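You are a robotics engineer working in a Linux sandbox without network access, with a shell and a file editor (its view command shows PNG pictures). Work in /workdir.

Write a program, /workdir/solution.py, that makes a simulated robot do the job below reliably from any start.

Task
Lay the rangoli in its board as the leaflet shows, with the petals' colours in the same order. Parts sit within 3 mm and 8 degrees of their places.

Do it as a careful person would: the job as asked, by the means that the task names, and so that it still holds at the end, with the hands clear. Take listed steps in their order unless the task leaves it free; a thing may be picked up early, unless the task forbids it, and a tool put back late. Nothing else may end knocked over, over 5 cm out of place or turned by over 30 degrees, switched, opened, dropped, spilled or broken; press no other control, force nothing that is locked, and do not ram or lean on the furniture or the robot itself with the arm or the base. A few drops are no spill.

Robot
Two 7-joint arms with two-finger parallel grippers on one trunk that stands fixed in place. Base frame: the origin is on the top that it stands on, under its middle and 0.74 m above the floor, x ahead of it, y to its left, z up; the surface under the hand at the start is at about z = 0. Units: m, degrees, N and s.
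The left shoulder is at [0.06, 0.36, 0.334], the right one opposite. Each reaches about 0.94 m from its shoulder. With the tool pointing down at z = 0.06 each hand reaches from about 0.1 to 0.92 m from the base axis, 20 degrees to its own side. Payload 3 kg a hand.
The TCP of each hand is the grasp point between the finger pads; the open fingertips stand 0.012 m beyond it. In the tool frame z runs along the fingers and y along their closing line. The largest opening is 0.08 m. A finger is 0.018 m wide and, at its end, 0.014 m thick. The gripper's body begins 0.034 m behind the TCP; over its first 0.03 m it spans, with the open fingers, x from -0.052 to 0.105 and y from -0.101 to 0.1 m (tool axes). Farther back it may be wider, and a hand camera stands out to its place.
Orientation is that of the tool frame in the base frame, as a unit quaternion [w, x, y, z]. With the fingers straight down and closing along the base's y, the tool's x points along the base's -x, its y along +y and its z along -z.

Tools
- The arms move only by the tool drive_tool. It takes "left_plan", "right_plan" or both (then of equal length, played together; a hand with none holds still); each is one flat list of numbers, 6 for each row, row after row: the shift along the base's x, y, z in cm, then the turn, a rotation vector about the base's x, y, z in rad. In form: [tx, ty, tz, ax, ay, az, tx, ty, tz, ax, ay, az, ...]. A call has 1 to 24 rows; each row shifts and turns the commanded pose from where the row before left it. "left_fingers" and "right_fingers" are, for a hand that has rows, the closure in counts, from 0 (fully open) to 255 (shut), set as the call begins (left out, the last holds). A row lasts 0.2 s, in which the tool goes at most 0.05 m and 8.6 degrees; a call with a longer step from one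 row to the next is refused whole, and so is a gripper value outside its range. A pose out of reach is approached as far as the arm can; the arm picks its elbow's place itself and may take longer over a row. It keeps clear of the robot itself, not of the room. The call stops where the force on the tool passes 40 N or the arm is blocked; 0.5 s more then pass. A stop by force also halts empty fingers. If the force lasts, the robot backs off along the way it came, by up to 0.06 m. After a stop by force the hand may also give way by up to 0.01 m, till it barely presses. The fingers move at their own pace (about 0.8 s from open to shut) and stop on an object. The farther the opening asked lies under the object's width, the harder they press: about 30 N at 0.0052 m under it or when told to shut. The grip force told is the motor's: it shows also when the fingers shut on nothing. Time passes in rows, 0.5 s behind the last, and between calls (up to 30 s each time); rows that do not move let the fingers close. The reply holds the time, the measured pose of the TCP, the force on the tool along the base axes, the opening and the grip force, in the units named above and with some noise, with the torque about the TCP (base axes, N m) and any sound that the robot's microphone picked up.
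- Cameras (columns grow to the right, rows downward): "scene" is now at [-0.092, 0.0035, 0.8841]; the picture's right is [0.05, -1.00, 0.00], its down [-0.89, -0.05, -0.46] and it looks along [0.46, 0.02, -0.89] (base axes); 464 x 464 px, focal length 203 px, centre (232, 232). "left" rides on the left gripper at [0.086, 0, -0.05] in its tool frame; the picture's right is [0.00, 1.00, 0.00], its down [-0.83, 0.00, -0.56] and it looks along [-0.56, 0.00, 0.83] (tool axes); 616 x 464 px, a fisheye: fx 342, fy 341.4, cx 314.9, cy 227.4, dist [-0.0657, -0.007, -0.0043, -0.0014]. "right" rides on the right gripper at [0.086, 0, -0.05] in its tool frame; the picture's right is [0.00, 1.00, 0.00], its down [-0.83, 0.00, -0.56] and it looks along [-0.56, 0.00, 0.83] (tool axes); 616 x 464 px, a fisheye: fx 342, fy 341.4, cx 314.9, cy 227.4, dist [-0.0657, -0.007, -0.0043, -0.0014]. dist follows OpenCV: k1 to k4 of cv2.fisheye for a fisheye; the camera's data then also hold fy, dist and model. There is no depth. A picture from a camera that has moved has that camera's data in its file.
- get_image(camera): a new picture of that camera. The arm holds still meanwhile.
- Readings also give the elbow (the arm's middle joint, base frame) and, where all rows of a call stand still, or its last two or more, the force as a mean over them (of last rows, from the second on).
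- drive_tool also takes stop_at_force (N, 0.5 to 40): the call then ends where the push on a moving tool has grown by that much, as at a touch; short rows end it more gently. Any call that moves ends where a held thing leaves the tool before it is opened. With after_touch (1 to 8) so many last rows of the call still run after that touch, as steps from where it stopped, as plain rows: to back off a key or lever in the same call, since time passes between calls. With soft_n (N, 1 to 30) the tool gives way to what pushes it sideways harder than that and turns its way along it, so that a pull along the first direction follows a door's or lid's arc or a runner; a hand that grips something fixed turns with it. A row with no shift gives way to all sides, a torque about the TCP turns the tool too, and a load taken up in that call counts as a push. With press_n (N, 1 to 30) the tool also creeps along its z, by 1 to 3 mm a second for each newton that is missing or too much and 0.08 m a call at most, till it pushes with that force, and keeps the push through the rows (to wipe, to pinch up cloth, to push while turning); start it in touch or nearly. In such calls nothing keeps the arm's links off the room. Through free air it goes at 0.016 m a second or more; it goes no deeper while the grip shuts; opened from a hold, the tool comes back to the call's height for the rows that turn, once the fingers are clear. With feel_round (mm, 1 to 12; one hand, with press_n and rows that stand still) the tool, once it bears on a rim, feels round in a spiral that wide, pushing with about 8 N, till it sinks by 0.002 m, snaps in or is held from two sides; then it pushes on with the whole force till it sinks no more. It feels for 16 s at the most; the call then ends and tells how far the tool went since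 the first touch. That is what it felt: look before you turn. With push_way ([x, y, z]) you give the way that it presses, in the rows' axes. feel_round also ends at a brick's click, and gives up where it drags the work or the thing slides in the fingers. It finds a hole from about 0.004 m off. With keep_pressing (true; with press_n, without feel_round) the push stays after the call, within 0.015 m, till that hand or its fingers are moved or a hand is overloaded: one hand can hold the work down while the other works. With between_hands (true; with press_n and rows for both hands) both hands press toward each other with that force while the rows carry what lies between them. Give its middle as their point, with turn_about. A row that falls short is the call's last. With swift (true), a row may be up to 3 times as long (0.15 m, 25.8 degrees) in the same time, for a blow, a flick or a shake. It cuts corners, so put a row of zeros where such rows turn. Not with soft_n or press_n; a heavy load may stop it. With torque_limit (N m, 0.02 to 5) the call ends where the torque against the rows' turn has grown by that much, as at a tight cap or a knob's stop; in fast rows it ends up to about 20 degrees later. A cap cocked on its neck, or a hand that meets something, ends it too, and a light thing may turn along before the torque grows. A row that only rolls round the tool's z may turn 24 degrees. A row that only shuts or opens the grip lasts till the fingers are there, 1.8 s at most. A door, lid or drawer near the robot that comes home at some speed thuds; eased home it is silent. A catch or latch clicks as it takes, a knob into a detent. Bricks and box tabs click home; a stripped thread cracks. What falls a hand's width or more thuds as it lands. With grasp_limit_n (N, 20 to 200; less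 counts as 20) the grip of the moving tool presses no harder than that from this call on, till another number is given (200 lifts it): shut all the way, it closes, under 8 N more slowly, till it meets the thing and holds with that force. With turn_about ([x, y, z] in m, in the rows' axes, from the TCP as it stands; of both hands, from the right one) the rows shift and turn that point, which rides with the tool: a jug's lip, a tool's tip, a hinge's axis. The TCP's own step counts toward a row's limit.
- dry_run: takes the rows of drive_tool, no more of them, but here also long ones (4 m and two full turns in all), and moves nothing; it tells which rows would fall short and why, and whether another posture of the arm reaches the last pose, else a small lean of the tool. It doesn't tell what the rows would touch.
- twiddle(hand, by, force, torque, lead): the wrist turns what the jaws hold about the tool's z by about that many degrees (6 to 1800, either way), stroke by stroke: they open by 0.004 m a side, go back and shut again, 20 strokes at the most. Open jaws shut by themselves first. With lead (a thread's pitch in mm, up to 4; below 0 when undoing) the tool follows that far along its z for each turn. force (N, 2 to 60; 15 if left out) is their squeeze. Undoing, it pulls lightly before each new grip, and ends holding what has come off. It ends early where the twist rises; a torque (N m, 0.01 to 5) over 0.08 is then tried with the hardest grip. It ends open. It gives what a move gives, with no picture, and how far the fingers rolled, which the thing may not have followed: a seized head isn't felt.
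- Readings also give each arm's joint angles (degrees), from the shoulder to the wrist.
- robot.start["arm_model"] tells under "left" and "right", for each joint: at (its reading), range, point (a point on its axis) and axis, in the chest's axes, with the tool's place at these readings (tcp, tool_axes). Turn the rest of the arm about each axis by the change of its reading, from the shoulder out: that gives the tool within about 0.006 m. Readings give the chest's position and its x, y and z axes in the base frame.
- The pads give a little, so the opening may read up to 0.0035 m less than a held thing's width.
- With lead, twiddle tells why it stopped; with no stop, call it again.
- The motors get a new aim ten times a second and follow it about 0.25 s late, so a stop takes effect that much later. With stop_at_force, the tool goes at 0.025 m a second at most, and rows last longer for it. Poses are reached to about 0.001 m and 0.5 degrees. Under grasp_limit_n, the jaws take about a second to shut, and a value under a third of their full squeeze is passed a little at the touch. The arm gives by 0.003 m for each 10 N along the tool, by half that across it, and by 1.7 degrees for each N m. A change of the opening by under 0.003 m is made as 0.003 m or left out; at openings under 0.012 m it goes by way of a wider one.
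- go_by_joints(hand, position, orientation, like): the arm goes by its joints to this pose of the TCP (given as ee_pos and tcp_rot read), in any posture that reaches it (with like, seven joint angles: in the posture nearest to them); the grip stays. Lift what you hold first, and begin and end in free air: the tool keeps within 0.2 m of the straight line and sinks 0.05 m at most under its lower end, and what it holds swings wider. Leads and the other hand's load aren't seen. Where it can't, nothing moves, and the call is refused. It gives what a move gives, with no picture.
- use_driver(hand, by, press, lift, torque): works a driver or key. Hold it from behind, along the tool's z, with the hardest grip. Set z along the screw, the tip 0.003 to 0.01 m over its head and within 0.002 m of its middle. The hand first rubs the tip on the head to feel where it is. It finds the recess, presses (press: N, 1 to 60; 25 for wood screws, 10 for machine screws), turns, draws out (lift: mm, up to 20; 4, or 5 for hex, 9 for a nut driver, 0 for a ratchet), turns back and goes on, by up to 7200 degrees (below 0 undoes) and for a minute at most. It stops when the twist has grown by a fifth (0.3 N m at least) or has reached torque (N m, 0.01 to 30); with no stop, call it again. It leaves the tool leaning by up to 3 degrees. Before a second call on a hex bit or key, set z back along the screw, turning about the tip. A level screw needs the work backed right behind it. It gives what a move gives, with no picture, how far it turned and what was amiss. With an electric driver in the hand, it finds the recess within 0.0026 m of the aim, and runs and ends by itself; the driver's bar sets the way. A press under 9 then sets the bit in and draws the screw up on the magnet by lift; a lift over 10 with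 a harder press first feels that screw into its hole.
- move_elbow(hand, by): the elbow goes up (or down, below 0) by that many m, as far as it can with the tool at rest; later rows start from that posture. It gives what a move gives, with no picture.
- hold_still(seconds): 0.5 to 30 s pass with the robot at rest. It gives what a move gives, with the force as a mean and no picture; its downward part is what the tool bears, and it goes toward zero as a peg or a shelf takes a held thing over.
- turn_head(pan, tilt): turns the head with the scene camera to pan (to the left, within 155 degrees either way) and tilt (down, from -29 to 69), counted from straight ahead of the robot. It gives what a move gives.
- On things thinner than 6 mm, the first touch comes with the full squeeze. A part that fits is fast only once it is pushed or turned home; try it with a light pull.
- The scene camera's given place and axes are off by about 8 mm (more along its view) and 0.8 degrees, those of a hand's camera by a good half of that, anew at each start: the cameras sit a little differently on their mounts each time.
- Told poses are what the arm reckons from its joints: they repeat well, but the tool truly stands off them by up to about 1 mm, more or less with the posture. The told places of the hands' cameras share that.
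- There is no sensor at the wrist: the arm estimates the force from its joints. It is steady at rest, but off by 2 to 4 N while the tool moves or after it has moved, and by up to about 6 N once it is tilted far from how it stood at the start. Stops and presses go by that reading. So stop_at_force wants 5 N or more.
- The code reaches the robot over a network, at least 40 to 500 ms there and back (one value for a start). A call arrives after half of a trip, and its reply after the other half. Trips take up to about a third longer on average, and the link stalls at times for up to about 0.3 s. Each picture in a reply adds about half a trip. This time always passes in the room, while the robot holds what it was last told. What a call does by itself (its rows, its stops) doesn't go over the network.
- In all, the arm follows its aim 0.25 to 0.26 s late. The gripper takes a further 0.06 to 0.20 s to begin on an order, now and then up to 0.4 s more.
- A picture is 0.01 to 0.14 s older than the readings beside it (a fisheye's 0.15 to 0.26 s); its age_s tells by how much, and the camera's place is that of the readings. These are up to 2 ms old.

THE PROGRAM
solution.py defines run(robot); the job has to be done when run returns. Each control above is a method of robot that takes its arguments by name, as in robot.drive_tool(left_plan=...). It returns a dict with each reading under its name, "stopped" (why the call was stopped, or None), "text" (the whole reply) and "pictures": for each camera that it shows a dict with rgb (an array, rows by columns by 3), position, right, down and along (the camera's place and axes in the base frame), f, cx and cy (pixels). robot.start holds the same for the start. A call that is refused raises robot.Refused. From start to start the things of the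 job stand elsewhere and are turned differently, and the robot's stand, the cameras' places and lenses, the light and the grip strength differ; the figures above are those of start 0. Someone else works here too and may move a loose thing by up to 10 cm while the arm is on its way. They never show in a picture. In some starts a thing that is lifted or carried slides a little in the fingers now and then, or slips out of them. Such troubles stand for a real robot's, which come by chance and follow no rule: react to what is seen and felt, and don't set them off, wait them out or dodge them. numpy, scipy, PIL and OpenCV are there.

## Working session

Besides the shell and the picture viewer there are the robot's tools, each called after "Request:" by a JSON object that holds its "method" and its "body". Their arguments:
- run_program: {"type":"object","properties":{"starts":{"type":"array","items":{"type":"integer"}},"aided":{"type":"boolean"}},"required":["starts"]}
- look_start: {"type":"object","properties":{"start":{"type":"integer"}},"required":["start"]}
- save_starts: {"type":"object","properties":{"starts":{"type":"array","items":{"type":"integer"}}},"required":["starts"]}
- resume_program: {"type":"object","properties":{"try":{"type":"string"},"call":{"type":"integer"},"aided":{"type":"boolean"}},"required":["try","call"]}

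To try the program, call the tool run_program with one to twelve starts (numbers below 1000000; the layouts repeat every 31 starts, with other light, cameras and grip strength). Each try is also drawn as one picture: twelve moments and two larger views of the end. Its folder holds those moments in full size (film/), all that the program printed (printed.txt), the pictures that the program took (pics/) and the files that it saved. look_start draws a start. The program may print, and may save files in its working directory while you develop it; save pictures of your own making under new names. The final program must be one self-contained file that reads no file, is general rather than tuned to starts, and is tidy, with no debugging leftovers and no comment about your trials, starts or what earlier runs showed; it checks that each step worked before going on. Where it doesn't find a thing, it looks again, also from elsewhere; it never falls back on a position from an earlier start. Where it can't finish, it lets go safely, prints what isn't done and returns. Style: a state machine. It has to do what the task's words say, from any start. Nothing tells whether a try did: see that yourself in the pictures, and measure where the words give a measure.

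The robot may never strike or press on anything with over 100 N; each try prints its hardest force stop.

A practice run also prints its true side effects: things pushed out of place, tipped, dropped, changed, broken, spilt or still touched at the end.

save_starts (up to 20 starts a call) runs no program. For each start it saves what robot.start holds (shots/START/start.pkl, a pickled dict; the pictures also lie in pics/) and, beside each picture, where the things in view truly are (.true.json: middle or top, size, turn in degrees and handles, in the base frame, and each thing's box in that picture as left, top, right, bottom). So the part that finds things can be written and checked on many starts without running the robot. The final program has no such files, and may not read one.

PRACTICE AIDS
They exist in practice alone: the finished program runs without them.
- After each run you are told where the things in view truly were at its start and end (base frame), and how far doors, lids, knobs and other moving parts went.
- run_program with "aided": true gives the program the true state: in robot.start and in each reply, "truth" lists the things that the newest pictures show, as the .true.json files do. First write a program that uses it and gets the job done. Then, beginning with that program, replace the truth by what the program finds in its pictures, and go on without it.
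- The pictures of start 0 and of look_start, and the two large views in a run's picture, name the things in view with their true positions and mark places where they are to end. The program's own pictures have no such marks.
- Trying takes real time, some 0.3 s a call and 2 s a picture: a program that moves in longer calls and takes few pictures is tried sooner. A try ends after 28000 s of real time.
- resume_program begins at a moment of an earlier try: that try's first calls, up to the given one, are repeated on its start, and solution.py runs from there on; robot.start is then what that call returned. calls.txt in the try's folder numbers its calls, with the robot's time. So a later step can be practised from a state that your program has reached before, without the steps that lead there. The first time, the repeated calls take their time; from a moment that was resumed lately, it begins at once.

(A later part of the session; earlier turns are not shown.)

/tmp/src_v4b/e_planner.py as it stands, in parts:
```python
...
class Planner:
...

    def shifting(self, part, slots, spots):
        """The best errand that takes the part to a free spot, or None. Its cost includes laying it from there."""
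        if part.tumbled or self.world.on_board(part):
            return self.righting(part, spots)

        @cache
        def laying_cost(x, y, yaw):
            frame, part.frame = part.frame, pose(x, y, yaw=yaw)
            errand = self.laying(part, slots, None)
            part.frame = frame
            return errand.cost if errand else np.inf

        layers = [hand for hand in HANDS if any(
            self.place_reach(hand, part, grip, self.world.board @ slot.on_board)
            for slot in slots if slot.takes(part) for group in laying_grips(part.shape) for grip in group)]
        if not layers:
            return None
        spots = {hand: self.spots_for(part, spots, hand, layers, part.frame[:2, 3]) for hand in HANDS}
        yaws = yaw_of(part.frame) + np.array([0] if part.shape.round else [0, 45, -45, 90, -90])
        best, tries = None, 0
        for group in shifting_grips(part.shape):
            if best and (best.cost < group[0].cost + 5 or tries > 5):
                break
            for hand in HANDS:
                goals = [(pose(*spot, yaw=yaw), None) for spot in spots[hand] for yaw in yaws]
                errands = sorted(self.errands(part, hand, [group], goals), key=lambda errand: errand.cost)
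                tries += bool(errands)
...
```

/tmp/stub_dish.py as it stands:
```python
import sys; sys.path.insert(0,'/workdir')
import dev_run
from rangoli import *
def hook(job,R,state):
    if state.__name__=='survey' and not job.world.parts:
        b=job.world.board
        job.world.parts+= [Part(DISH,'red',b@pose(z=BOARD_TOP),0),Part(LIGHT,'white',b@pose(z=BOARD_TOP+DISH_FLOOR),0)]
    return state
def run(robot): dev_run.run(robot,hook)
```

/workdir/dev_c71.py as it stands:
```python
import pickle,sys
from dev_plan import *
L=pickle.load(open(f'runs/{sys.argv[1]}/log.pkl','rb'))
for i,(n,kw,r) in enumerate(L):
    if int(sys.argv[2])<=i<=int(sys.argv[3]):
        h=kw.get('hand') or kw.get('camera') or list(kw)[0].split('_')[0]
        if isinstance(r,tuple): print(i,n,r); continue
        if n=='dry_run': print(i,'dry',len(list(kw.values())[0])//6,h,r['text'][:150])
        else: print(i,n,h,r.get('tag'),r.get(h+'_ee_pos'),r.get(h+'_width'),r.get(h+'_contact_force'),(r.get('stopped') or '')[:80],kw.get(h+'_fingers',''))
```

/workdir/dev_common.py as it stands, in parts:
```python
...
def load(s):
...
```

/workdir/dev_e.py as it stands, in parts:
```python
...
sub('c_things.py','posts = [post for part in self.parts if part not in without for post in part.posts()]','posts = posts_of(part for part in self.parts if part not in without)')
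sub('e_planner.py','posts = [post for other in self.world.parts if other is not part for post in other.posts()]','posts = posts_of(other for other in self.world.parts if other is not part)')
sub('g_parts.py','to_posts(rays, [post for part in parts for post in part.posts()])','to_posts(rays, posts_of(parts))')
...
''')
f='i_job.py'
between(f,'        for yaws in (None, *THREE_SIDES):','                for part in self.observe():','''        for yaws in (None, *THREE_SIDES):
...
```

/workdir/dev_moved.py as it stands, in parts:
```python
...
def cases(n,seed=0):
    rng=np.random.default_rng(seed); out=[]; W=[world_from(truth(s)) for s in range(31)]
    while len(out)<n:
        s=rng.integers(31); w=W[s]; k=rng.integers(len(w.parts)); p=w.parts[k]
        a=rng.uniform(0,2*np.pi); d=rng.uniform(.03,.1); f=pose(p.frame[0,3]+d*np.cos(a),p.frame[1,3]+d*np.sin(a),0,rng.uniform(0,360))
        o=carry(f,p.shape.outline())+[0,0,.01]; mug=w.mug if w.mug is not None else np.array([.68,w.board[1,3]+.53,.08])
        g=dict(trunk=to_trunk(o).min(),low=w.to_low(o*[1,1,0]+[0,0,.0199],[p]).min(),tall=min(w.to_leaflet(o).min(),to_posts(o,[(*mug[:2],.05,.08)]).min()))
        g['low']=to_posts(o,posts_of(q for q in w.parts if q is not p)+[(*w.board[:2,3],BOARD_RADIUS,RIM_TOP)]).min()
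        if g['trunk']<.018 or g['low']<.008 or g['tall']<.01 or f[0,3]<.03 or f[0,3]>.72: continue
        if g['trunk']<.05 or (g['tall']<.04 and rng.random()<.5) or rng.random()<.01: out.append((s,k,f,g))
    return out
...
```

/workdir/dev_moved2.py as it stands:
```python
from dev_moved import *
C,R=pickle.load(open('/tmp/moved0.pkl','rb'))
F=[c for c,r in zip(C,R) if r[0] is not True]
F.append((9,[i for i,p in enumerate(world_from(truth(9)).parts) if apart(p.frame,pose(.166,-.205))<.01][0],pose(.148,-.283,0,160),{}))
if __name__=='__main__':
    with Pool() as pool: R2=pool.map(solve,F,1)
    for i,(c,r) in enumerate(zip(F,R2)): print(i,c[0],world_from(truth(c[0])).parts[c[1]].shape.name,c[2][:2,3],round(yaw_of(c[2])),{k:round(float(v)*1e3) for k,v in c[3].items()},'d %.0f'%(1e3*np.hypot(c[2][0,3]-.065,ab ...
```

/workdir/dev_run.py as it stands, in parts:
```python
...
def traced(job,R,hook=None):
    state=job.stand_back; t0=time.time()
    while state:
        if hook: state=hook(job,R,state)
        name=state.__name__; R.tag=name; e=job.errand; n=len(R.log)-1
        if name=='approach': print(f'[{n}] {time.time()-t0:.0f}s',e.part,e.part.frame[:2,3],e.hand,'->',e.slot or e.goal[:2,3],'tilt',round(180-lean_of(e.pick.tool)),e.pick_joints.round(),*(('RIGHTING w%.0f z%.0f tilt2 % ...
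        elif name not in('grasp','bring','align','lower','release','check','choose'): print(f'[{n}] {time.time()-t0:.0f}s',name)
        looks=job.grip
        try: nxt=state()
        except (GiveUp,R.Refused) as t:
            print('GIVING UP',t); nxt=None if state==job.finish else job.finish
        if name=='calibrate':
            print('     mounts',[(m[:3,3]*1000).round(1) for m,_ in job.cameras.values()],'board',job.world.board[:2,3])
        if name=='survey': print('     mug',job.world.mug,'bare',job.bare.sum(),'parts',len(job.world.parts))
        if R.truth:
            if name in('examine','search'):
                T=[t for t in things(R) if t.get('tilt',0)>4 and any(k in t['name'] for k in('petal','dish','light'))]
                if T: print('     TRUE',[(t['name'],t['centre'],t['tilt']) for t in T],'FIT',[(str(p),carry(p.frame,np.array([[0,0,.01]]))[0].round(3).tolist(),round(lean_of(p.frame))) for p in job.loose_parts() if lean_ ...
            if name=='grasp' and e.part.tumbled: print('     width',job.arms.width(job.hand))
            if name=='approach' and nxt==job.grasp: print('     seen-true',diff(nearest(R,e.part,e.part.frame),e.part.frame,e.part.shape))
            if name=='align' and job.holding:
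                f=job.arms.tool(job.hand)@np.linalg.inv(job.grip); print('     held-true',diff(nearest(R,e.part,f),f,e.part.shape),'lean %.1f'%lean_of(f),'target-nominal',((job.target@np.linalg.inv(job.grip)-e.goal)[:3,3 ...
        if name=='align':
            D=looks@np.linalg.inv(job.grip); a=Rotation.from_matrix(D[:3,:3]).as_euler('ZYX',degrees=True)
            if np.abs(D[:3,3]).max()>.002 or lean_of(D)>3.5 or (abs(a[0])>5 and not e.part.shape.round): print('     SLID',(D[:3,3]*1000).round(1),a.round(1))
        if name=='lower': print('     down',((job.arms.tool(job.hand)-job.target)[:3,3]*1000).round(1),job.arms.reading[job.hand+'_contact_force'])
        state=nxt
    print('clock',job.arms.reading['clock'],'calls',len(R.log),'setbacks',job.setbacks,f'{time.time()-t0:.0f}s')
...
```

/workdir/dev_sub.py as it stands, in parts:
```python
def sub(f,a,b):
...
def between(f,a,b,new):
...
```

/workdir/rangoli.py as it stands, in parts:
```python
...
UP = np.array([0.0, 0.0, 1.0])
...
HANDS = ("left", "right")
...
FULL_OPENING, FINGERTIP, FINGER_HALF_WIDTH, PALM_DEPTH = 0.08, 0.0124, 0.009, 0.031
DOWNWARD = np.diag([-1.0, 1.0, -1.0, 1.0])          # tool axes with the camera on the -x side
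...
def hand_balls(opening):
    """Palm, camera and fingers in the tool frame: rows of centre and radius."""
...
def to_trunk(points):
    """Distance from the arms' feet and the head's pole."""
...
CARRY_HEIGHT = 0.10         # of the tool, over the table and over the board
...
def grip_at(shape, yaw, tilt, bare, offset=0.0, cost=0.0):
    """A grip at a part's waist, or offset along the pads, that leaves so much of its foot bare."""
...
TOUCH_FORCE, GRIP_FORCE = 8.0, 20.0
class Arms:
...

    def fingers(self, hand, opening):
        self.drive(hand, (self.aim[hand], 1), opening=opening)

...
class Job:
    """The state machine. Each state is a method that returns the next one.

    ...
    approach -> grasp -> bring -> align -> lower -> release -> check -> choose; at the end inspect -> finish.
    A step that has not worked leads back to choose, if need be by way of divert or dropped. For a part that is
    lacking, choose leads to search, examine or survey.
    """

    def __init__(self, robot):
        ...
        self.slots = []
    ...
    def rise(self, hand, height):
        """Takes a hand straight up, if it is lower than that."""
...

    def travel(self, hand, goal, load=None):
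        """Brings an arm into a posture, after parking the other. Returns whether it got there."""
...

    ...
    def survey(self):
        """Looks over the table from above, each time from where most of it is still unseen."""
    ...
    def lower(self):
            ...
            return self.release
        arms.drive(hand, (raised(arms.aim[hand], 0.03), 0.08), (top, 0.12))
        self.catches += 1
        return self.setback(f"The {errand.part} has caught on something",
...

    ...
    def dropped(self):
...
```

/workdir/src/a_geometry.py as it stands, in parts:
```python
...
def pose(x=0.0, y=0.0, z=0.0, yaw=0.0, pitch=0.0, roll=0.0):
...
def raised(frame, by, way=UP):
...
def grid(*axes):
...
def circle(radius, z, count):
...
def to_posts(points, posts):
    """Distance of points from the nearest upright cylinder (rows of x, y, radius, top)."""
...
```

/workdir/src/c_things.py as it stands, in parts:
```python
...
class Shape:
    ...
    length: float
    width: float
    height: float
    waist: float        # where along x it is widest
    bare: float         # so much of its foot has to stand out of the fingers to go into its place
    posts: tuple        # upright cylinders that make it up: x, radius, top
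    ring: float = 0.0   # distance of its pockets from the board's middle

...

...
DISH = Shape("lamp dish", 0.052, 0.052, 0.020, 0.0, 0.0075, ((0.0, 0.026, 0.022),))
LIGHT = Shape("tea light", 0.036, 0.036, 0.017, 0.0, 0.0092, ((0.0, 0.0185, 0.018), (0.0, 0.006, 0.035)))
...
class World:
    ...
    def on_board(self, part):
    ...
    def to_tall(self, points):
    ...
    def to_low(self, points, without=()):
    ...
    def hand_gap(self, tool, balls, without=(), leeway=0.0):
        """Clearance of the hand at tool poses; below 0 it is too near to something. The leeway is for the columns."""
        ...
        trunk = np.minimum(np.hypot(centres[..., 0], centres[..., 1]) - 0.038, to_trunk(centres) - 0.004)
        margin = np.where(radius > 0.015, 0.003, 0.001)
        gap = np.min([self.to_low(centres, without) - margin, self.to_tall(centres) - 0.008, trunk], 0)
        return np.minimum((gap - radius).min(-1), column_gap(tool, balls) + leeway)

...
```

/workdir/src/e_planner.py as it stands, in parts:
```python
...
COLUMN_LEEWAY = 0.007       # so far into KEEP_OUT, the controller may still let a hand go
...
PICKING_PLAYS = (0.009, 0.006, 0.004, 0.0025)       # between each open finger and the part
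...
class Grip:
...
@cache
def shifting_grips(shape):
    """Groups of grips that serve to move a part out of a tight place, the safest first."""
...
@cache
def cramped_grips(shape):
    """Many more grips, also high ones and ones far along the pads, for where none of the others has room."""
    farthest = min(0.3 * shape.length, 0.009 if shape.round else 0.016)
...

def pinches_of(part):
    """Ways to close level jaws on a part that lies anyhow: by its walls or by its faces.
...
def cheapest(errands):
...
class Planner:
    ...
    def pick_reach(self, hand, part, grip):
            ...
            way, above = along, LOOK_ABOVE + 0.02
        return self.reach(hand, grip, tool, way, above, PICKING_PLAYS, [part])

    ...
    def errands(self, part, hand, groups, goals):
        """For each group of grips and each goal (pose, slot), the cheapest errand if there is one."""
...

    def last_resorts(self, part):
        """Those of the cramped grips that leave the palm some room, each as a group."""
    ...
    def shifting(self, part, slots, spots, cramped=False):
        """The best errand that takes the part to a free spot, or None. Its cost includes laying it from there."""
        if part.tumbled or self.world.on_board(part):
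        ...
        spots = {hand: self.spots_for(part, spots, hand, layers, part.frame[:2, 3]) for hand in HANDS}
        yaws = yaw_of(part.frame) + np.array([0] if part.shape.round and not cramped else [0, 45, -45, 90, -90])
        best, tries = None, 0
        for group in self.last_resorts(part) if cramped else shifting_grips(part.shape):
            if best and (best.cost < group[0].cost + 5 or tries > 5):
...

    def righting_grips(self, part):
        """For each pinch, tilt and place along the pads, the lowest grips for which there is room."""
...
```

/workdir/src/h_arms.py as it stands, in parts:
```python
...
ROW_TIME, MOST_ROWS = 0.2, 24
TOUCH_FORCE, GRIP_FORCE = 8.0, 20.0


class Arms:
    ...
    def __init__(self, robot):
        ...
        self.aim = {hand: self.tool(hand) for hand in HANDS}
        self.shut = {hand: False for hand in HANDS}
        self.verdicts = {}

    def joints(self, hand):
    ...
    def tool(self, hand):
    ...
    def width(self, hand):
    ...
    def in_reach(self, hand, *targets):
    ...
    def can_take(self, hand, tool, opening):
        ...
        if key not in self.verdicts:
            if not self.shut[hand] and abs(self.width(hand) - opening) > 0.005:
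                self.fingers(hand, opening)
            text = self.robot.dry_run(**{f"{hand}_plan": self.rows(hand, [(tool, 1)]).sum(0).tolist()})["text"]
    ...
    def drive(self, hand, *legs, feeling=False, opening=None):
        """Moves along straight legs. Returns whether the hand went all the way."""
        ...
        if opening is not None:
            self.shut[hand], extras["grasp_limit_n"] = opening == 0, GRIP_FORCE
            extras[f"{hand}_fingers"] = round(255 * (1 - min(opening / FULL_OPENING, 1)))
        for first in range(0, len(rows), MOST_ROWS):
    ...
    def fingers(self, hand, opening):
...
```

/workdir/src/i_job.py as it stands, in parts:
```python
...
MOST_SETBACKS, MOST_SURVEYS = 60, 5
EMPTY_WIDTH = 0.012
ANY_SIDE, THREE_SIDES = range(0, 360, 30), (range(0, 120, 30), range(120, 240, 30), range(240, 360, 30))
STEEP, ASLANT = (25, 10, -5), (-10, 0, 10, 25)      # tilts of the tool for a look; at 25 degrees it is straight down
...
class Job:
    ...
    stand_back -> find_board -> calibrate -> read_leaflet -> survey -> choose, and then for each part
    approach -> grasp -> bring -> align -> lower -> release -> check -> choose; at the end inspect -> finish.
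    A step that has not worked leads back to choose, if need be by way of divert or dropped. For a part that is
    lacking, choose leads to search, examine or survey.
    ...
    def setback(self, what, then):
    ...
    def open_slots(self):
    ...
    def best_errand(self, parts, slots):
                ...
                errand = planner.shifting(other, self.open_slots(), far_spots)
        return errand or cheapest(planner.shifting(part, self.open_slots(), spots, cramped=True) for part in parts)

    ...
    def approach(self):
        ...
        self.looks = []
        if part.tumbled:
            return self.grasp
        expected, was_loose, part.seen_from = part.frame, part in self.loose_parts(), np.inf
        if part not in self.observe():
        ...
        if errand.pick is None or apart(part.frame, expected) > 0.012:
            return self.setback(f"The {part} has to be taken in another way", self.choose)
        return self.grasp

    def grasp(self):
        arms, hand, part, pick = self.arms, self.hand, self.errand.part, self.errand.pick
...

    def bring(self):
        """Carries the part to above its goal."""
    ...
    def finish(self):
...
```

```bash
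cd /workdir && python - <<'EOF'
from dev_sub import *
between('e_planner.py','''@cache
def cramped_grips''','''def pinches_of(part):''','''@cache
def dragging_grips(shape):
    """Ways to set the lowest edge of the shut fingers on a part's top; on a round one, beside its hollow or flame."""
    beside, grips = {DISH: 0.02, LIGHT: 0.013}.get(shape, 0), []
    for tilt, yaw in grid((-20, 30, -32, 45, 58), range(0, 360, 15)):
        edge = pose(x=shape.waist, yaw=yaw) @ pose(beside * np.sign(tilt), 0, shape.height, pitch=tilt) @ DOWNWARD
        grips.append(Grip(edge @ pose(FINGER_HALF_WIDTH * np.sign(tilt), 0, -FINGERTIP), 0.0, abs(tilt) / 30))
    return grips


''')
between('e_planner.py','''    def last_resorts(self, part):''','''        """The best errand that takes the part to a free spot, or None. Its cost''','''    def shifting(self, part, slots, spots):
''')
sub('e_planner.py','''[0] if part.shape.round and not cramped else''','''[0] if part.shape.round else''')
sub('e_planner.py','''self.last_resorts(part) if cramped else shifting_grips''','''shifting_grips''')
sub('e_planner.py','''    def righting_grips(self, part):''','''    def dragging(self, part):
        """The best errand that drags a standing part over the table to where it has more room, or None."""
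        if part.tumbled or self.world.on_board(part):
            return None
        world, posts = self.world, part.posts()
        pulls = np.vstack([circle(length, 0, 24) for length in (0.04, 0.07)])
        swept = posts[:, :3] * [1, 1, 0.5] + np.linspace(0, 1, 8)[:, None, None, None] * pulls[:, None]
        tall = np.minimum(to_trunk(swept), world.to_tall(swept)).min(-1)
        low = (world.to_low(swept * [1, 1, 0] + [0, 0, 0.03], [part]) - posts[:, 2]).min(-1)
        return pulls, tall, low

    def righting_grips(self, part):''')
EOF
grep -n "def to_low" -A6 src/c_things.py; cat dev_sub.py
```

```text
142:    def to_low(self, points, without=()):
143-        posts = posts_of(part for part in self.parts if part not in without)
144-        if self.board is not None:
145-            posts.append((*self.board[:2, 3], BOARD_RADIUS, RIM_TOP))
146-        return np.minimum(to_posts(points, posts), points[..., 2] - self.unknown_below)
147-
148-    def hand_gap(self, tool, balls, without=(), leeway=0.0):
def sub(f,a,b):
    f='/workdir/src/'+f if not f.startswith('dev') else '/workdir/'+f
    s=open(f).read(); assert s.count(a)==1,(f,s.count(a),a); open(f,'w').write(s.replace(a,b))
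def between(f,a,b,new):
    f='/workdir/src/'+f if not f.startswith('dev') else '/workdir/'+f
    s=open(f).read(); i=s.index(a); j=s.index(b,i); open(f,'w').write(s[:i]+new+s[j:])
```

```bash
cd /workdir && python - <<'EOF'
from dev_sub import *
between('e_planner.py','''        world, posts = self.world, part.posts()
        pulls =''','''    def righting_grips''','''        world, posts = self.world, part.posts()
        pulls = np.vstack([circle(length, 0, 24) for length in (0.04, 0.07)])
        swept = posts[:, :3] * [1, 1, 0.5] + np.linspace(0, 1, 8)[:, None, None, None] * pulls[:, None]
        to_tall, to_low = ((distance - posts[:, 2]).min(-1) for distance in (
            np.minimum(to_trunk(swept), world.to_tall(swept)), world.to_low_things(swept, [part])))
        gaps, room = np.minimum(to_tall, to_low), np.minimum(to_tall, 0.08) + np.minimum(to_low, 0.025)
        gains = np.where(gaps.min(0) >= np.minimum(gaps[0], 0.005), room[-1] - room[0], 0)
        costs = np.linalg.norm(swept[-1, :, 0] - world.board[:3, 3], axis=1) / 10 - gains
        goals = [(pose(*pulls[i]) @ part.frame, None) for i in np.argsort(costs)[:6] if gains[i] > 0.012]
        for grip in dragging_grips(part.shape):
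            for hand in HANDS:
                for errand in self.errands(part, hand, [[grip]], goals):
                    tools = np.linspace(errand.pick.tool, errand.goal @ grip.on_part, 6)
                    if world.hand_gap(tools, hand_balls(0), [part], COLUMN_LEEWAY).min() >= 0:
                        return errand
        return None

''')
sub('c_things.py','''    def to_low(self, points, without=()):
''','''    def to_low(self, points, without=()):
''')
sub('c_things.py','''        return np.minimum(to_posts(points, posts), points[..., 2] - self.unknown_below)
''','''        return to_posts(points, posts)
''')
sub('c_things.py','''        margin = np.where(radius > 0.015, 0.003, 0.001)
        gap = np.min([self.to_low(centres, without) - margin, self.to_tall(centres) - 0.008, trunk], 0)
''','''        low = np.minimum(self.to_low(centres, without), centres[..., 2] - self.unknown_below)
        gap = np.min([low - np.where(radius > 0.015, 0.003, 0.001), self.to_tall(centres) - 0.008, trunk], 0)
''')
sub('e_planner.py','world.to_low_things(','world.to_low(')
sub('e_planner.py','''above, PICKING_PLAYS, [part])''','''above, PICKING_PLAYS if grip.width else (0,), [part])''')
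sub('e_planner.py','''    width: float
    cost: float


@dataclass(eq=False)
class Reach''','''    width: float            # 0 if the shut fingers are to drag the part
    cost: float


@dataclass(eq=False)
class Reach''')
sub('h_arms.py','''        self.shut = {hand: False for hand in HANDS}
''','')
sub('h_arms.py','''            self.shut[hand], extras["grasp_limit_n"] = opening == 0, GRIP_FORCE
''','''            extras["grasp_limit_n"] = GRIP_FORCE
''')
sub('h_arms.py','''            if not self.shut[hand] and abs(self.width(hand) - opening) > 0.005:
''','''            gripping = self.reading[f"{hand}_grasp_force"] > GRIP_FORCE / 4 and self.width(hand) > EMPTY_WIDTH
            if not gripping and abs(self.width(hand) - opening) > 0.005:
''')
sub('h_arms.py','''TOUCH_FORCE, GRIP_FORCE = 8.0, 20.0
''','''TOUCH_FORCE, GRIP_FORCE = 8.0, 20.0
EMPTY_WIDTH = 0.012         # fingers that shut farther than this hold nothing
''')
sub('i_job.py','''EMPTY_WIDTH = 0.012
''','')
sub('i_job.py','''cheapest(planner.shifting(part, self.open_slots(), spots, cramped=True) for part in parts)''','''cheapest(map(planner.dragging, parts))''')
between('i_job.py','''    def grasp(self):''','''    def bring(self):''','''    def descend(self):
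        arms, hand, pick = self.arms, self.hand, self.errand.pick
        over, near = raised(pick.tool, 0.03, pick.way), raised(pick.tool, 0.016, pick.way)
        if not arms.in_reach(hand, over, near, pick.tool):
            self.planner.failed.append((hand, pick.tool, arms.joints(hand)))
            return self.setback(f"The hand cannot get down to the {self.errand.part}", self.choose)
        pick.top = arms.aim[hand]
        arms.drive(hand, (over, 0.025), (near, 0.025), (pick.tool, 0.015), feeling=True, opening=pick.opening)
        return self.grasp if pick.grip.width else self.drag

    def grasp(self):
        arms, hand, part, pick = self.arms, self.hand, self.errand.part, self.errand.pick
        back = (raised(arms.aim[hand], 0.03, pick.way), 0.1), (pick.top, 0.12)
        if arms.tool(hand)[2, 3] < pick.tool[2, 3] + 0.003:
            arms.fingers(hand, 0)
            narrowest = EMPTY_WIDTH if part.tumbled else part.shape.width - 0.007
            if narrowest < arms.width(hand) < pick.grip.width + 0.005:
                self.holding, self.grip, self.catches, self.shift = True, pick.grip.on_part, 0, np.zeros(2)
                self.world.parts.remove(part)
                arms.drive(hand, *back)
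                return self.bring
            arms.fingers(hand, pick.opening)
        arms.drive(hand, *back)
        self.planner.failed.append((hand, pick.tool, arms.joints(hand)))
        if part.tumbled:
            self.world.parts.remove(part)
        self.doubt = part.frame
        return self.setback(f"The fingers have not got hold of the {part}", self.choose)

    def drag(self):
        """Draws a part out of a corner where no grip has room, with the fingertips pressing lightly on its top."""
        arms, hand, errand, part = self.arms, self.hand, self.errand, self.errand.part
        self.planner.failed.append((hand, errand.pick.tool, arms.joints(hand)))
        if not arms.reading["stopped"]:
            arms.drive(hand, (raised(errand.pick.tool, -0.006), 0.005), feeling=True)
        pressing = raised(arms.tool(hand), -0.001)
        if abs(pressing[2, 3] - errand.pick.tool[2, 3] + 0.002) < 0.004:
            arms.drive(hand, (pressing, 0.01), (pose(*(errand.goal - part.frame)[:3, 3]) @ pressing, 0.02))
            part.frame, part.seen_from = errand.goal, np.inf
        arms.drive(hand, (raised(arms.aim[hand], 0.01), 0.05), (raised(arms.aim[hand], 0.06, errand.pick.way), 0.1))
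        arms.fingers(hand, FULL_OPENING / 2)
        return self.check

''')
sub('i_job.py','''        if part.tumbled:
            return self.grasp
''','''        if part.tumbled:
            return self.descend
''')
sub('i_job.py','''in another way", self.choose)
        return self.grasp
''','''in another way", self.choose)
        return self.descend
''')
sub('i_job.py','''    approach -> grasp -> bring -> align -> lower -> release -> check -> choose; at the end inspect -> finish.
''','''    approach -> descend -> grasp -> bring -> align -> lower -> release -> check -> choose; at the end
    inspect -> finish. Where no grip has room, descend -> drag -> check draws the part out first.
''')
sub('dev_run.py',"""elif name not in('grasp',""","""elif name not in('descend','grasp',""")
sub('dev_run.py',"nxt==job.grasp","nxt==job.descend")
EOF
grep -n "to_low" src/*.py dev_moved.py; sed -i "s/low=w.to_low(o\*\[1,1,0\]+\[0,0,.0199\],\[p\]).min()/low=0/" dev_moved.py; sh build.sh; time OMP_NUM_THREADS=1 python dev_moved2.py
```

```text
src/c_things.py:142:    def to_low(self, points, without=()):
src/c_things.py:152:        low = np.minimum(self.to_low(centres, without), centres[..., 2] - self.unknown_below)
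src/e_planner.py:278:        to_tall, to_low = ((distance - posts[:, 2]).min(-1) for distance in (
src/e_planner.py:279:            np.minimum(to_trunk(swept), world.to_tall(swept)), world.to_low(swept, [part])))
src/e_planner.py:280:        gaps, room = np.minimum(to_tall, to_low), np.minimum(to_tall, 0.08) + np.minimum(to_low, 0.025)
dev_moved.py:11:        g=dict(trunk=to_trunk(o).min(),low=w.to_low(o*[1,1,0]+[0,0,.0199],[p]).min(),tall=min(w.to_leaflet(o).min(),to_posts(o,[(*mug[:2],.05,.08)]).min()))
0 4 tea light [ 0.164 -0.319] 25 {'trunk': 22, 'low': 90, 'tall': 311} d 105 True 1 5 ('left', 58, 31, False)
1 24 lamp dish [ 0.173 -0.399] 105 {'trunk': 22, 'low': 83, 'tall': 330} d 118 True 1 5 ('right', 45, 35, False)
2 4 small petal [ 0.103 -0.473] -69 {'trunk': 28, 'low': 107, 'tall': 391} d 126 True 1 6 ('right', 58, 34, False)
3 17 small petal [ 0.169 -0.299] -174 {'trunk': 34, 'low': 29, 'tall': 353} d 118 True 1 6 ('left', 45, 35, False)
4 27 large petal [0.109 0.244] -65 {'trunk': 21, 'low': 87, 'tall': 436} d 118 True 1 5 ('left', 58, 34, False)
5 3 large petal [0.173 0.329] 40 {'trunk': 19, 'low': 124, 'tall': 433} d 110 True 1 5 ('left', 58, 34, False)
6 3 small petal [ 0.174 -0.366] -70 {'trunk': 27, 'low': 106, 'tall': 324} d 109 True 1 5 ('right', 58, 34, False)
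7 8 small petal [ 0.177 -0.368] -60 {'trunk': 29, 'low': 62, 'tall': 315} d 113 True 1 5 ('right', 58, 34, False)
8 25 large petal [0.125 0.463] 158 {'trunk': 32, 'low': 112, 'tall': 336} d 125 True 1 7 ('left', 58, 34, False)
9 4 small petal [ 0.143 -0.436] 32 {'trunk': 27, 'low': 55, 'tall': 339} d 114 True 2 18 ('right', 58, 34, False)
10 2 small petal [ 0.156 -0.432] 66 {'trunk': 37, 'low': 141, 'tall': 384} d 121 True 1 7 ('right', 58, 34, False)
11 30 small petal [ 0.154 -0.439] 4 {'trunk': 33, 'low': 147, 'tall': 367} d 124 True 1 6 ('right', 58, 34, False)
12 20 small petal [ 0.128 -0.256] 40 {'trunk': 32, 'low': 45, 'tall': 373} d 116 True 2 15 ('left', 58, 34, False)
13 17 small petal [ 0.15  -0.433] 122 {'trunk': 24, 'low': 100, 'tall': 376} d 117 True 1 6 ('right', 58, 34, False)
14 9 small petal [ 0.129 -0.454] 67 {'trunk': 33, 'low': 124, 'tall': 398} d 119 True 1 6 ('right', 58, 34, False)
15 17 small petal [ 0.155 -0.436] -77 {'trunk': 31, 'low': 101, 'tall': 376} d 123 True 1 6 ('right', 58, 34, False)
16 29 small petal [ 0.096 -0.25 ] 124 {'trunk': 27, 'low': 109, 'tall': 413} d 108 True 1 6 ('left', 58, 34, False)
17 14 small petal [ 0.155 -0.286] 71 {'trunk': 29, 'low': 65, 'tall': 338} d 112 True 1 6 ('left', 58, 34, False)
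18 12 small petal [0.084 0.012] 97 {'trunk': 23, 'low': 95, 'tall': 383} d 341 True 1 6 ('left', 45, 35, False)
19 4 small petal [ 0.161 -0.386] 118 {'trunk': 19, 'low': 63, 'tall': 319} d 101 True 1 6 ('right', 58, 34, False)
20 8 small petal [ 0.16 -0.4 ] 114 {'trunk': 22, 'low': 100, 'tall': 336} d 106 True 1 6 ('right', 58, 34, False)
21 24 lamp dish [ 0.159 -0.298] 77 {'trunk': 19, 'low': 98, 'tall': 337} d 109 True 1 6 ('left', 32, 35, False)
22 29 small petal [ 0.125 -0.27 ] -118 {'trunk': 18, 'low': 90, 'tall': 388} d 102 True 1 6 ('right', 58, 34, False)
23 28 small petal [ 0.116 -0.263] 154 {'trunk': 28, 'low': 72, 'tall': 364} d 103 True 1 6 ('left', 58, 34, False)
24 0 large petal [0.69  0.361] 149 {'trunk': 530, 'low': 150, 'tall': 35} d 625 False 1 3 None
25 4 small petal [ 0.156 -0.429] 132 {'trunk': 26, 'low': 23, 'tall': 331} d 119 True 2 18 ('right', 45, 35, False)
26 0 large petal [0.66  0.301] 38 {'trunk': 502, 'low': 130, 'tall': 32} d 597 False 1 5 None
27 9 small petal [ 0.148 -0.283] 160 {} d 109 True 1 5 ('left', 58, 34, False)
real	1m39.559s
user	3m8.935s
sys	0m2.052s
```

```bash
cd /workdir && cp /tmp/stub_dish.py solution.py
```

```text
(no output)
```

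Request:
{"method": "resume_program", "body": {"try": "028_start71", "call": 196, "aided": true}}

```text
start 71: the program ran to its end; ended at 1610 s after 759 calls; force stops 0; side effects: none; picture: runs/036_start71/film.png
truly, at the start (base frame, m): rangoli board middle [0.365, -0.25, 0.012], turned -90.0 degrees; small yellow petal middle [0.277, -0.476, 0.01], turned -134.0 degrees; small green petal middle [0.166, -0.205, 0.01], turned 157.0 degrees; small yellow petal middle [0.527, -0.529, 0.01], turned -60.0 degrees; small green petal middle [0.34, -0.598, 0.01], turned 21.0 degrees; small yellow petal middle [0.106, -0.539, 0.01], turned -88.0 degrees; small green petal middle [0.456, -0.536, 0.01], turned -41.0 degrees; large pink petal middle [0.117, -0.048, 0.01], turned -127.0 degrees; large orange petal middle [0.315, -0.047, 0.01], turned 152.0 degrees; large blue petal middle [0.369, 0.063, 0.01], turned -106.0 degrees; large pink petal middle [0.523, 0.13, 0.01], turned -140.0 degrees; large orange petal middle [0.305, 0.131, 0.01], turned 86.0 degrees; large blue petal middle [0.479, 0.008, 0.01], turned 71.0 degrees; lamp dish middle [0.386, -0.742, 0.01], turned 14.0 degrees; tea light middle [0.38, -0.516, 0.017], turned -158.0 degrees; leaflet middle [0.667, -0.179, 0.133], turned -87.0 degrees
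truly, at the end (base frame, m): rangoli board middle [0.365, -0.25, 0.012], turned -90.0 degrees; small yellow petal middle [0.365, -0.31, 0.027], turned -90.0 degrees; small green petal middle [0.148, -0.284, 0.01], turned 158.0 degrees; small yellow petal middle [0.416, -0.221, 0.027], turned 31.0 degrees; small green petal middle [0.416, -0.279, 0.027], turned -30.0 degrees; small yellow petal middle [0.315, -0.221, 0.027], turned 151.0 degrees; small green petal middle [0.365, -0.192, 0.027], turned 92.0 degrees; large pink petal middle [0.117, -0.048, 0.01], turned -127.0 degrees; large orange petal middle [0.315, -0.047, 0.01], turned 152.0 degrees; large blue petal middle [0.369, 0.063, 0.01], turned -106.0 degrees; large pink petal middle [0.523, 0.13, 0.01], turned -140.0 degrees; large orange petal middle [0.305, 0.131, 0.01], turned 86.0 degrees; large blue petal middle [0.479, 0.008, 0.01], turned 71.0 degrees; lamp dish middle [0.365, -0.25, 0.027], turned 59.0 degrees; tea light middle [0.365, -0.25, 0.048], turned -156.0 degrees
Not laid: green small petal at -120 degrees, orange large petal at 30 degrees, blue large petal at 90 degrees, pink large petal at 150 degrees, orange large petal at -150 degrees, blue large petal at -90 degrees, pink large petal at -30 degrees
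clock 1610.0 calls 760 setbacks 23 983s
```

```bash
cd /workdir; cp /tmp/v4.py solution.py; grep -v "posture off" runs/036_start71/out.txt | cut -c1-220 | head -70
```

```text
[0] 0s stand_back
[4] 5s find_board
[5] 6s calibrate
     mounts [array([ 2.2, -3.3, -1.9]), array([-1.4, -0.7,  6.2])] board [ 0.365 -0.25 ]
[26] 37s read_leaflet
The leaflet's petals, anticlockwise: green, yellow, green, yellow, green, yellow, orange, blue, pink, orange, blue, pink
[28] 39s survey
To be laid: green small petal, yellow small petal, blue large petal, blue large petal, pink large petal, orange large petal, orange large petal, pink large petal
     mug [0.675 0.286 0.081] bare 345 parts 14
[53] 87s yellow small petal [ 0.416 -0.223] left -> [ 0.22 -0.07] tilt 0 [ 60.  41.  -1.  95.   1.  43. -91.]
The yellow small petal lies in its place already
[66] 104s green small petal [ 0.149 -0.284] left -> [ 0.167 -0.216] tilt 58 [ 72.  22.  -4. 134. 120.  44.  26.]
     seen-true [-0.2  1.   0. ] 0.1
[73] 112s drag
   STOPPED drive_tool stopped in row 5 (left hand): the force on the tool changed by as much as w
The green small petal has been set aside for a better grip
[78] 118s search
[93] 136s green small petal [ 0.148 -0.284] right -> [ 0.166 -0.216] tilt 58 [ 56.  13.   3. 148.  -8.  77.  -2.]
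     seen-true [ 0.5 -0.3  0. ] -0.5
[99] 143s drag
   STOPPED drive_tool stopped in row 3 (right hand): the force on the tool changed by as much as 
The green small petal has been set aside for a better grip
[104] 150s search
[116] 165s green small petal [ 0.149 -0.284] right -> [ 0.167 -0.216] tilt 58 [ 80.  14. -20. 148.  -4.  77.  -7.]
     seen-true [ 0.1 -0.3  0. ] -0.4
[122] 171s drag
   STOPPED drive_tool stopped in row 3 (right hand): the force on the tool changed by as much as 
The green small petal has been set aside for a better grip
[127] 179s search
[140] 193s green small petal [ 0.149 -0.284] right -> [ 0.167 -0.216] tilt 58 [ 68.  11.   2. 151. -12.  76.  -4.]
     seen-true [ 0.2 -0.2  0. ] -0.3
[146] 200s drag
   STOPPED drive_tool stopped in row 4 (right hand): the force on the tool changed by as much as 
The green small petal has been set aside for a better grip
[151] 206s search
[166] 224s green small petal [ 0.149 -0.284] right -> [ 0.167 -0.216] tilt 58 [ 86.  12. -16. 151.  -9.  75.  -7.]
     seen-true [ 0.2 -0.4  0. ] -0.3
[171] 231s drag
   STOPPED drive_tool stopped in row 4 (right hand): the force on the tool changed by as much as 
The green small petal has been set aside for a better grip
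[176] 238s search
[183] 252s survey
To be laid: blue large petal, blue large petal, orange large petal, pink large petal, pink large petal, green small petal, orange large petal
     mug [0.675 0.286 0.081] bare 353 parts 14
[225] 315s green small petal [ 0.149 -0.283] left -> [ 0.167 -0.216] tilt 58 [ 72.  22.  -4. 134. 120.  44.  26.]
     seen-true [0.1 0.9 0. ] -0.3
[231] 321s drag
   STOPPED drive_tool stopped in row 5 (left hand): the force on the tool changed by as much as w
The green small petal has been set aside for a better grip
[236] 328s search
[251] 348s green small petal [ 0.148 -0.284] right -> [ 0.166 -0.216] tilt 58 [ 56.  13.   3. 148.  -8.  77.  -2.]
     seen-true [ 0.5 -0.4  0. ] -0.3
[257] 355s drag
   STOPPED drive_tool stopped in row 4 (right hand): the force on the tool changed by as much as 
The green small petal has been set aside for a better grip
[262] 361s search
[274] 376s green small petal [ 0.148 -0.284] right -> [ 0.166 -0.216] tilt 58 [ 80.  14. -20. 148.  -4.  76.  -7.]
     seen-true [ 0.2 -0.4  0. ] -0.3
[280] 382s drag
   STOPPED drive_tool stopped in row 3 (right hand): the force on the tool changed by as much as 
The green small petal has been set aside for a better grip
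[285] 389s search
[298] 404s green small petal [ 0.148 -0.284] right -> [ 0.167 -0.216] tilt 58 [ 68.  11.   2. 151. -12.  76.  -4.]
     seen-true [ 0.3 -0.3  0. ] -0.5
[304] 410s drag
   STOPPED drive_tool stopped in row 4 (right hand): the force on the tool changed by as much as 
The green small petal has been set aside for a better grip
[309] 416s search
[322] 430s green small petal [ 0.149 -0.284] right -> [ 0.167 -0.216] tilt 58 [ 86.  12. -16. 151.  -9.  75.  -7.]
     seen-true [ 0.1 -0.7  0. ] -0.5
```

```bash
cd /workdir && python dev_c71.py 036_start71 70 78 | cut -c1-170; python dev_c71.py 036_start71 96 104 | cut -c1-170; python dev_c71.py 036_start71 120 127 | cut -c1-170; python - <<'EOF'
import pickle
L=pickle.load(open('/workdir/runs/036_start71/log.pkl','rb'))
print(L[74][2]['text'][:900])
EOF
```

```text
70 dry 1 left every row is in reach
71 dry 4 left every row is in reach
72 drive_tool left descend [0.1642, -0.2625, 0.045] 0.0 [-2.4, -0.2, -0.9]  255
73 drive_tool left descend [0.1568, -0.2802, 0.0336] 0.0 [-2.1, -0.4, -0.2]  255
74 drive_tool left drag [0.1572, -0.2804, 0.0335] 0.0 [-3.0, 0.8, -0.8] stopped in row 5 (left hand): the force on the tool changed by as much as was as 
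75 drive_tool left drag [0.1763, -0.2153, 0.0327] 0.0 [-2.2, -0.6, -3.1]  
76 drive_tool left drag [0.2125, -0.1262, 0.0928] 0.0 [-3.2, -1.5, -0.6]  
77 drive_tool left drag [0.2126, -0.1262, 0.0925] 0.04 [-3.5, -1.6, -0.7]  128
78 get_image left check None None None  
96 dry 1 right every row is in reach
97 dry 4 right every row is in reach
98 drive_tool right descend [0.1656, -0.261, 0.0477] 0.0 [1.4, 1.7, 2.3]  255
99 drive_tool right descend [0.1578, -0.281, 0.0338] 0.0 [2.3, 1.0, 2.3]  255
100 drive_tool right drag [0.1578, -0.2809, 0.0338] 0.0 [1.9, 0.3, 2.2] stopped in row 3 (right hand): the force on the tool changed by as much as was a 
101 drive_tool right drag [0.1757, -0.2142, 0.0326] 0.0 [2.0, 1.7, 1.0]  
102 drive_tool right drag [0.2122, -0.1257, 0.0925] 0.0 [2.8, 1.0, 0.9]  
103 drive_tool right drag [0.2122, -0.1258, 0.0924] 0.04 [2.9, 1.2, 0.8]  128
104 get_image right check None None None  
120 dry 4 right every row is in reach
121 drive_tool right descend [0.1652, -0.2619, 0.0476] 0.0 [2.4, 1.4, 1.3]  255
122 drive_tool right descend [0.1564, -0.2819, 0.0338] 0.0 [0.8, 2.3, 0.1]  255
123 drive_tool right drag [0.1562, -0.2819, 0.0338] 0.0 [1.6, 1.7, 1.0] stopped in row 3 (right hand): the force on the tool changed by as much as was a 
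124 drive_tool right drag [0.1748, -0.2148, 0.0327] 0.0 [1.7, -0.9, -0.2]  
125 drive_tool right drag [0.2115, -0.1262, 0.0926] 0.0 [1.9, 2.2, 0.2]  
126 drive_tool right drag [0.2115, -0.1263, 0.0924] 0.04 [1.9, 2.1, 0.2]  128
127 get_image right check None None None  
clock: 503.1
left_ee_pos: [0.1572, -0.2804, 0.0335]
left_tcp_rot: [-0.402, -0.489, 0.724, -0.273]
left_contact_force: [-3.0, 0.8, -0.8]
left_wrist_torque: [-0.3, 0.0, 0.02]
left_width: 0.0
left_grasp_force: 17.1
left_joint angles: [74.7, 41.3, 2.7, 112.0, 128.7, 37.2, 22.8]
left_elbow: [0.1281, 0.098, 0.5169]
right_ee_pos: [0.3198, -0.8532, 0.3865]
right_tcp_rot: [0.022, 0.012, 1.0, -0.012]
right_contact_force: [-0.3, 0.8, 0.9]
right_wrist_torque: [-0.04, -0.13, -0.06]
right_width: 0.0307
right_grasp_force: 0.1
right_joint angles: [27.3, -21.0, -81.7, 112.2, -20.8, 69.5, -45.7]
right_elbow: [0.007, -0.4789, 0.633]
left joints allow a turn about the tool's z of: [80.0, -30.0]
chest position: [-0.0003, 0.0, 0.3341]
chest axes: [[1.0, 0.0, 0.0], [0.0, 1.0, 0.0], [0.0, 0.0, 1.0]]
head pan, tilt: [-23.6, 64.2]
stopped in row 5 (left hand): the force on the tool changed by as much as was asked
```

```bash
cd /workdir && python - <<'EOF'
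from dev_sub import *
between('e_planner.py','''@cache
def dragging_grips''','''def pinches_of(part):''','''@cache
def dragging_grips(shape):
    """Poses of the shut fingers just over a part's top; on a round one, beside its hollow or its flame."""
    beside = {DISH: 0.02, LIGHT: 0.013}.get(shape, 0)
    return [Grip(grip_at(shape, yaw, tilt, shape.height + 0.002, np.sign(tilt) * beside + 0.0001 * tilt).on_part, 0, 0)
            for tilt, yaw in grid((0, -20, 30, -32, 45, 58)[shape.round:], range(0, 360, 15))]


''')
between('i_job.py','''    def descend(self):''','''    def bring(self):''','''    def descend(self):
        """Feels its way down to the part."""
        arms, hand, pick = self.arms, self.hand, self.errand.pick
        over, near, pick.top = raised(pick.tool, 0.03, pick.way), raised(pick.tool, 0.016, pick.way), arms.aim[hand]
        if not arms.in_reach(hand, over, near, pick.tool):
            self.planner.failed.append((hand, pick.tool, arms.joints(hand)))
            return self.setback(f"The hand cannot get down to the {self.errand.part}", self.choose)
        arms.drive(hand, (over, 0.025), (near, 0.025), (pick.tool, 0.015), feeling=True, opening=pick.opening)
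        if arms.tool(hand)[2, 3] > pick.tool[2, 3] + 0.003:
            return self.missed
        return self.grasp if pick.grip.width else self.drag

    def grasp(self):
        arms, hand, part, pick = self.arms, self.hand, self.errand.part, self.errand.pick
        arms.fingers(hand, 0)
        narrowest = EMPTY_WIDTH if part.tumbled else part.shape.width - 0.007
        if not narrowest < arms.width(hand) < pick.grip.width + 0.005:
            arms.fingers(hand, pick.opening)
            return self.missed
        self.holding, self.grip, self.catches, self.shift = True, pick.grip.on_part, 0, np.zeros(2)
        self.world.parts.remove(part)
        self.back_off(pick.top, pick.way)
        return self.bring

    def missed(self):
        part, pick = self.errand.part, self.errand.pick
        self.back_off(pick.top, pick.way)
        self.planner.failed.append((self.hand, pick.tool, self.arms.joints(self.hand)))
        if part.tumbled:
            self.world.parts.remove(part)
        self.doubt = part.frame
        return self.setback(f"The fingers have not got hold of the {part}", self.choose)

    def drag(self):
        """Draws a part out of a corner where no grip has room, with the fingertips on its top."""
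        arms, hand, errand, part = self.arms, self.hand, self.errand, self.errand.part
        self.planner.failed.append((hand, errand.pick.tool, arms.joints(hand)))
        arms.wipe(hand, (errand.goal - part.frame)[:3, 3])
        part.frame, part.seen_from = errand.goal, np.inf
        self.rise(hand, CARRY_HEIGHT)
        arms.fingers(hand, FULL_OPENING / 2)
        return self.check

''')
sub('i_job.py','''    def travel(self, hand, goal, load=None):''','''    def back_off(self, top, way=UP):
        """Takes the working hand back up the way that it has come down."""
        self.arms.drive(self.hand, (raised(self.arms.aim[self.hand], 0.03, way), 0.1), (top, 0.12))

    def travel(self, hand, goal, load=None):''')
sub('i_job.py','''        arms.drive(hand, (raised(arms.aim[hand], 0.03), 0.08), (top, 0.12))
''','''        self.back_off(top)
''')
sub('i_job.py','''if need be by way of divert or dropped. For a part that is
    lacking, choose leads to search, examine or survey.''','''if need be by way of missed, divert or dropped. For a part
    that is lacking, choose leads to search, examine or survey.''')
sub('h_arms.py','''    def fingers(self, hand, opening):''','''    def wipe(self, hand, shift):
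        """Presses down lightly and, still pressing, moves aside."""
        rows = np.vstack([np.zeros((8, 6)), self.rows(hand, [(pose(*shift) @ self.aim[hand], 0.025)])])
        self.reading = self.robot.drive_tool(**{f"{hand}_plan": rows.ravel().tolist()},
                                             press_n=TOUCH_FORCE, push_way=[0, 0, -1])
        self.aim[hand] = self.tool(hand)

    def fingers(self, hand, opening):''')
EOF
sh build.sh; awk 'length>120' rangoli.py; cp /tmp/stub_dish.py solution.py
```

```text
(no output)
```

Request:
{"method": "resume_program", "body": {"try": "028_start71", "call": 196, "aided": true}}

```text
start 71: the program ran to its end; ended at 880 s after 288 calls; force stops 0; side effects: none; picture: runs/037_start71/film.png
truly, at the start (base frame, m): rangoli board middle [0.365, -0.25, 0.012], turned -90.0 degrees; small yellow petal middle [0.277, -0.476, 0.01], turned -134.0 degrees; small green petal middle [0.166, -0.205, 0.01], turned 157.0 degrees; small yellow petal middle [0.527, -0.529, 0.01], turned -60.0 degrees; small green petal middle [0.34, -0.598, 0.01], turned 21.0 degrees; small yellow petal middle [0.106, -0.539, 0.01], turned -88.0 degrees; small green petal middle [0.456, -0.536, 0.01], turned -41.0 degrees; large pink petal middle [0.117, -0.048, 0.01], turned -127.0 degrees; large orange petal middle [0.315, -0.047, 0.01], turned 152.0 degrees; large blue petal middle [0.369, 0.063, 0.01], turned -106.0 degrees; large pink petal middle [0.523, 0.13, 0.01], turned -140.0 degrees; large orange petal middle [0.305, 0.131, 0.01], turned 86.0 degrees; large blue petal middle [0.479, 0.008, 0.01], turned 71.0 degrees; lamp dish middle [0.386, -0.742, 0.01], turned 14.0 degrees; tea light middle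 [0.38, -0.516, 0.017], turned -158.0 degrees; leaflet middle [0.667, -0.179, 0.133], turned -87.0 degrees
truly, at the end (base frame, m): rangoli board middle [0.365, -0.25, 0.012], turned -90.0 degrees; small yellow petal middle [0.365, -0.31, 0.027], turned -90.0 degrees; small green petal middle [0.143, -0.288, 0.01], turned 156.0 degrees; small yellow petal middle [0.416, -0.221, 0.027], turned 31.0 degrees; small green petal middle [0.416, -0.279, 0.027], turned -30.0 degrees; small yellow petal middle [0.315, -0.221, 0.027], turned 151.0 degrees; small green petal middle [0.365, -0.192, 0.027], turned 92.0 degrees; large pink petal middle [0.117, -0.048, 0.01], turned -127.0 degrees; large orange petal middle [0.315, -0.047, 0.01], turned 152.0 degrees; large blue petal middle [0.369, 0.063, 0.01], turned -106.0 degrees; large pink petal middle [0.523, 0.13, 0.01], turned -140.0 degrees; large orange petal middle [0.305, 0.131, 0.01], turned 86.0 degrees; large blue petal middle [0.479, 0.008, 0.01], turned 71.0 degrees; lamp dish middle [0.365, -0.25, 0.027], turned 59.0 degrees; tea light middle [0.365, -0.25, 0.048], turned -156.0 degrees
Not laid: green small petal at -120 degrees, orange large petal at 30 degrees, blue large petal at 90 degrees, pink large petal at 150 degrees, orange large petal at -150 degrees, blue large petal at -90 degrees, pink large petal at -30 degrees
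clock 880.2 calls 289 setbacks 3 430s
```

```bash
cd /workdir && cp /tmp/v4.py solution.py; grep -v "posture off" runs/037_start71/out.txt | cut -c1-220 | sed -n 8,40p; python dev_c71.py 037_start71 66 100 | grep -v "dry 1\|go_by\|get_im" | cut -c1-170; ls runs/037_start71/pics | sed -n 40,60p | tr '\n' ' '
```

```text
To be laid: green small petal, yellow small petal, yellow small petal, blue large petal, blue large petal, pink large petal, orange large petal, orange large petal, pink large petal
     mug [0.674 0.287 0.081] bare 347 parts 14
[53] 87s yellow small petal [ 0.416 -0.223] left -> [ 0.22 -0.07] tilt 0 [ 59.  41.   0.  95.  -0.  43. -91.]
The yellow small petal lies in its place already
[67] 105s green small petal [ 0.149 -0.284] left -> [ 0.167 -0.216] tilt 58 [ 69.  22.   0. 134. 121.  43.  24.]
     seen-true [-0.1  1.2  0. ] -0.3
[74] 114s drag
The green small petal has been set aside for a better grip
[78] 121s search
[91] 140s green small petal [ 0.146 -0.286] right -> [ 0.164 -0.218] tilt 58 [ 48.  14.   2. 147.  -4.  77.  -1.]
     seen-true [ 0.6 -0.5  0. ] -0.7
[97] 146s drag
The green small petal has been set aside for a better grip
[101] 153s search
[114] 167s survey
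To be laid: blue large petal, blue large petal, orange large petal, pink large petal, green small petal, pink large petal, orange large petal
     mug [0.675 0.285 0.081] bare 355 parts 14
[151] 228s survey
To be laid: blue large petal, blue large petal, orange large petal, green small petal, pink large petal, orange large petal, pink large petal
     mug [0.675 0.284 0.081] bare 359 parts 14
[190] 286s survey
To be laid: blue large petal, blue large petal, orange large petal, green small petal, pink large petal, orange large petal, pink large petal
     mug [0.675 0.286 0.081] bare 361 parts 14
[233] 345s survey
To be laid: blue large petal, orange large petal, green small petal, pink large petal, orange large petal, pink large petal, blue large petal
     mug [0.675 0.286 0.081] bare 361 parts 14
[285] 427s survey
GIVING UP a part is missing or out of reach
     mug [0.675 0.286 0.081] bare 361 parts 14
[285] 427s finish
Not laid: green small petal at -120 degrees, orange large petal at 30 degrees, blue large petal at 90 degrees, pink large petal at 150 degrees, orange large petal at -150 degrees, blue large petal at -90 degrees, pink la
clock 880.2 calls 289 setbacks 3 430s
72 dry 4 left every row is in reach
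73 drive_tool left descend [0.1571, -0.2594, 0.0444] 0.0 [-2.4, -0.5, -0.4]  255
74 drive_tool left descend [0.1504, -0.2758, 0.0338] 0.0 [-2.4, 1.8, -0.4]  255
75 drive_tool left drag [0.1687, -0.2127, 0.02] 0.0 [-3.4, -4.8, 5.5]  
76 drive_tool left drag [0.1692, -0.2096, 0.0963] 0.0 [-3.6, -0.1, -1.5]  
77 drive_tool left drag [0.1689, -0.2098, 0.0966] 0.04 [-3.2, 0.2, -1.6]  128
84 drive_tool left choose [0.3187, 0.8536, 0.3858] 0.0471 [-0.5, -0.6, -0.6]  105
87 drive_tool left choose [0.3187, 0.8536, 0.3858] 0.0 [-0.4, -0.7, -0.5]  255
90 drive_tool right choose [0.1948, -0.167, 0.1779] 0.0 [1.2, 2.3, 1.6]  255
95 dry 4 right every row is in reach
96 drive_tool right descend [0.1648, -0.2646, 0.0466] 0.0 [0.0, 2.5, 2.2]  255
97 drive_tool right descend [0.1534, -0.2815, 0.0336] 0.0 [2.6, 1.9, 1.2]  255
98 drive_tool right drag [0.1707, -0.2135, 0.0197] 0.0 [-0.6, -4.0, 8.7]  
99 drive_tool right drag [0.1709, -0.2123, 0.0993] 0.0 [1.9, 1.3, 1.8]  
100 drive_tool right drag [0.1711, -0.2122, 0.0991] 0.04 [1.8, 1.1, 1.8]  128
287_left.png 289_left.json 289_left.png 291_left.json 291_left.png 294_left.json 294_left.png 309_left.json 309_left.png 318_left.json 318_left.png 323_right.json 323_right.png 334_right.json 334_right.png 342_right.json 342_right.png 344_right.json 344_right.png 358_right.json 358_right.png 
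```

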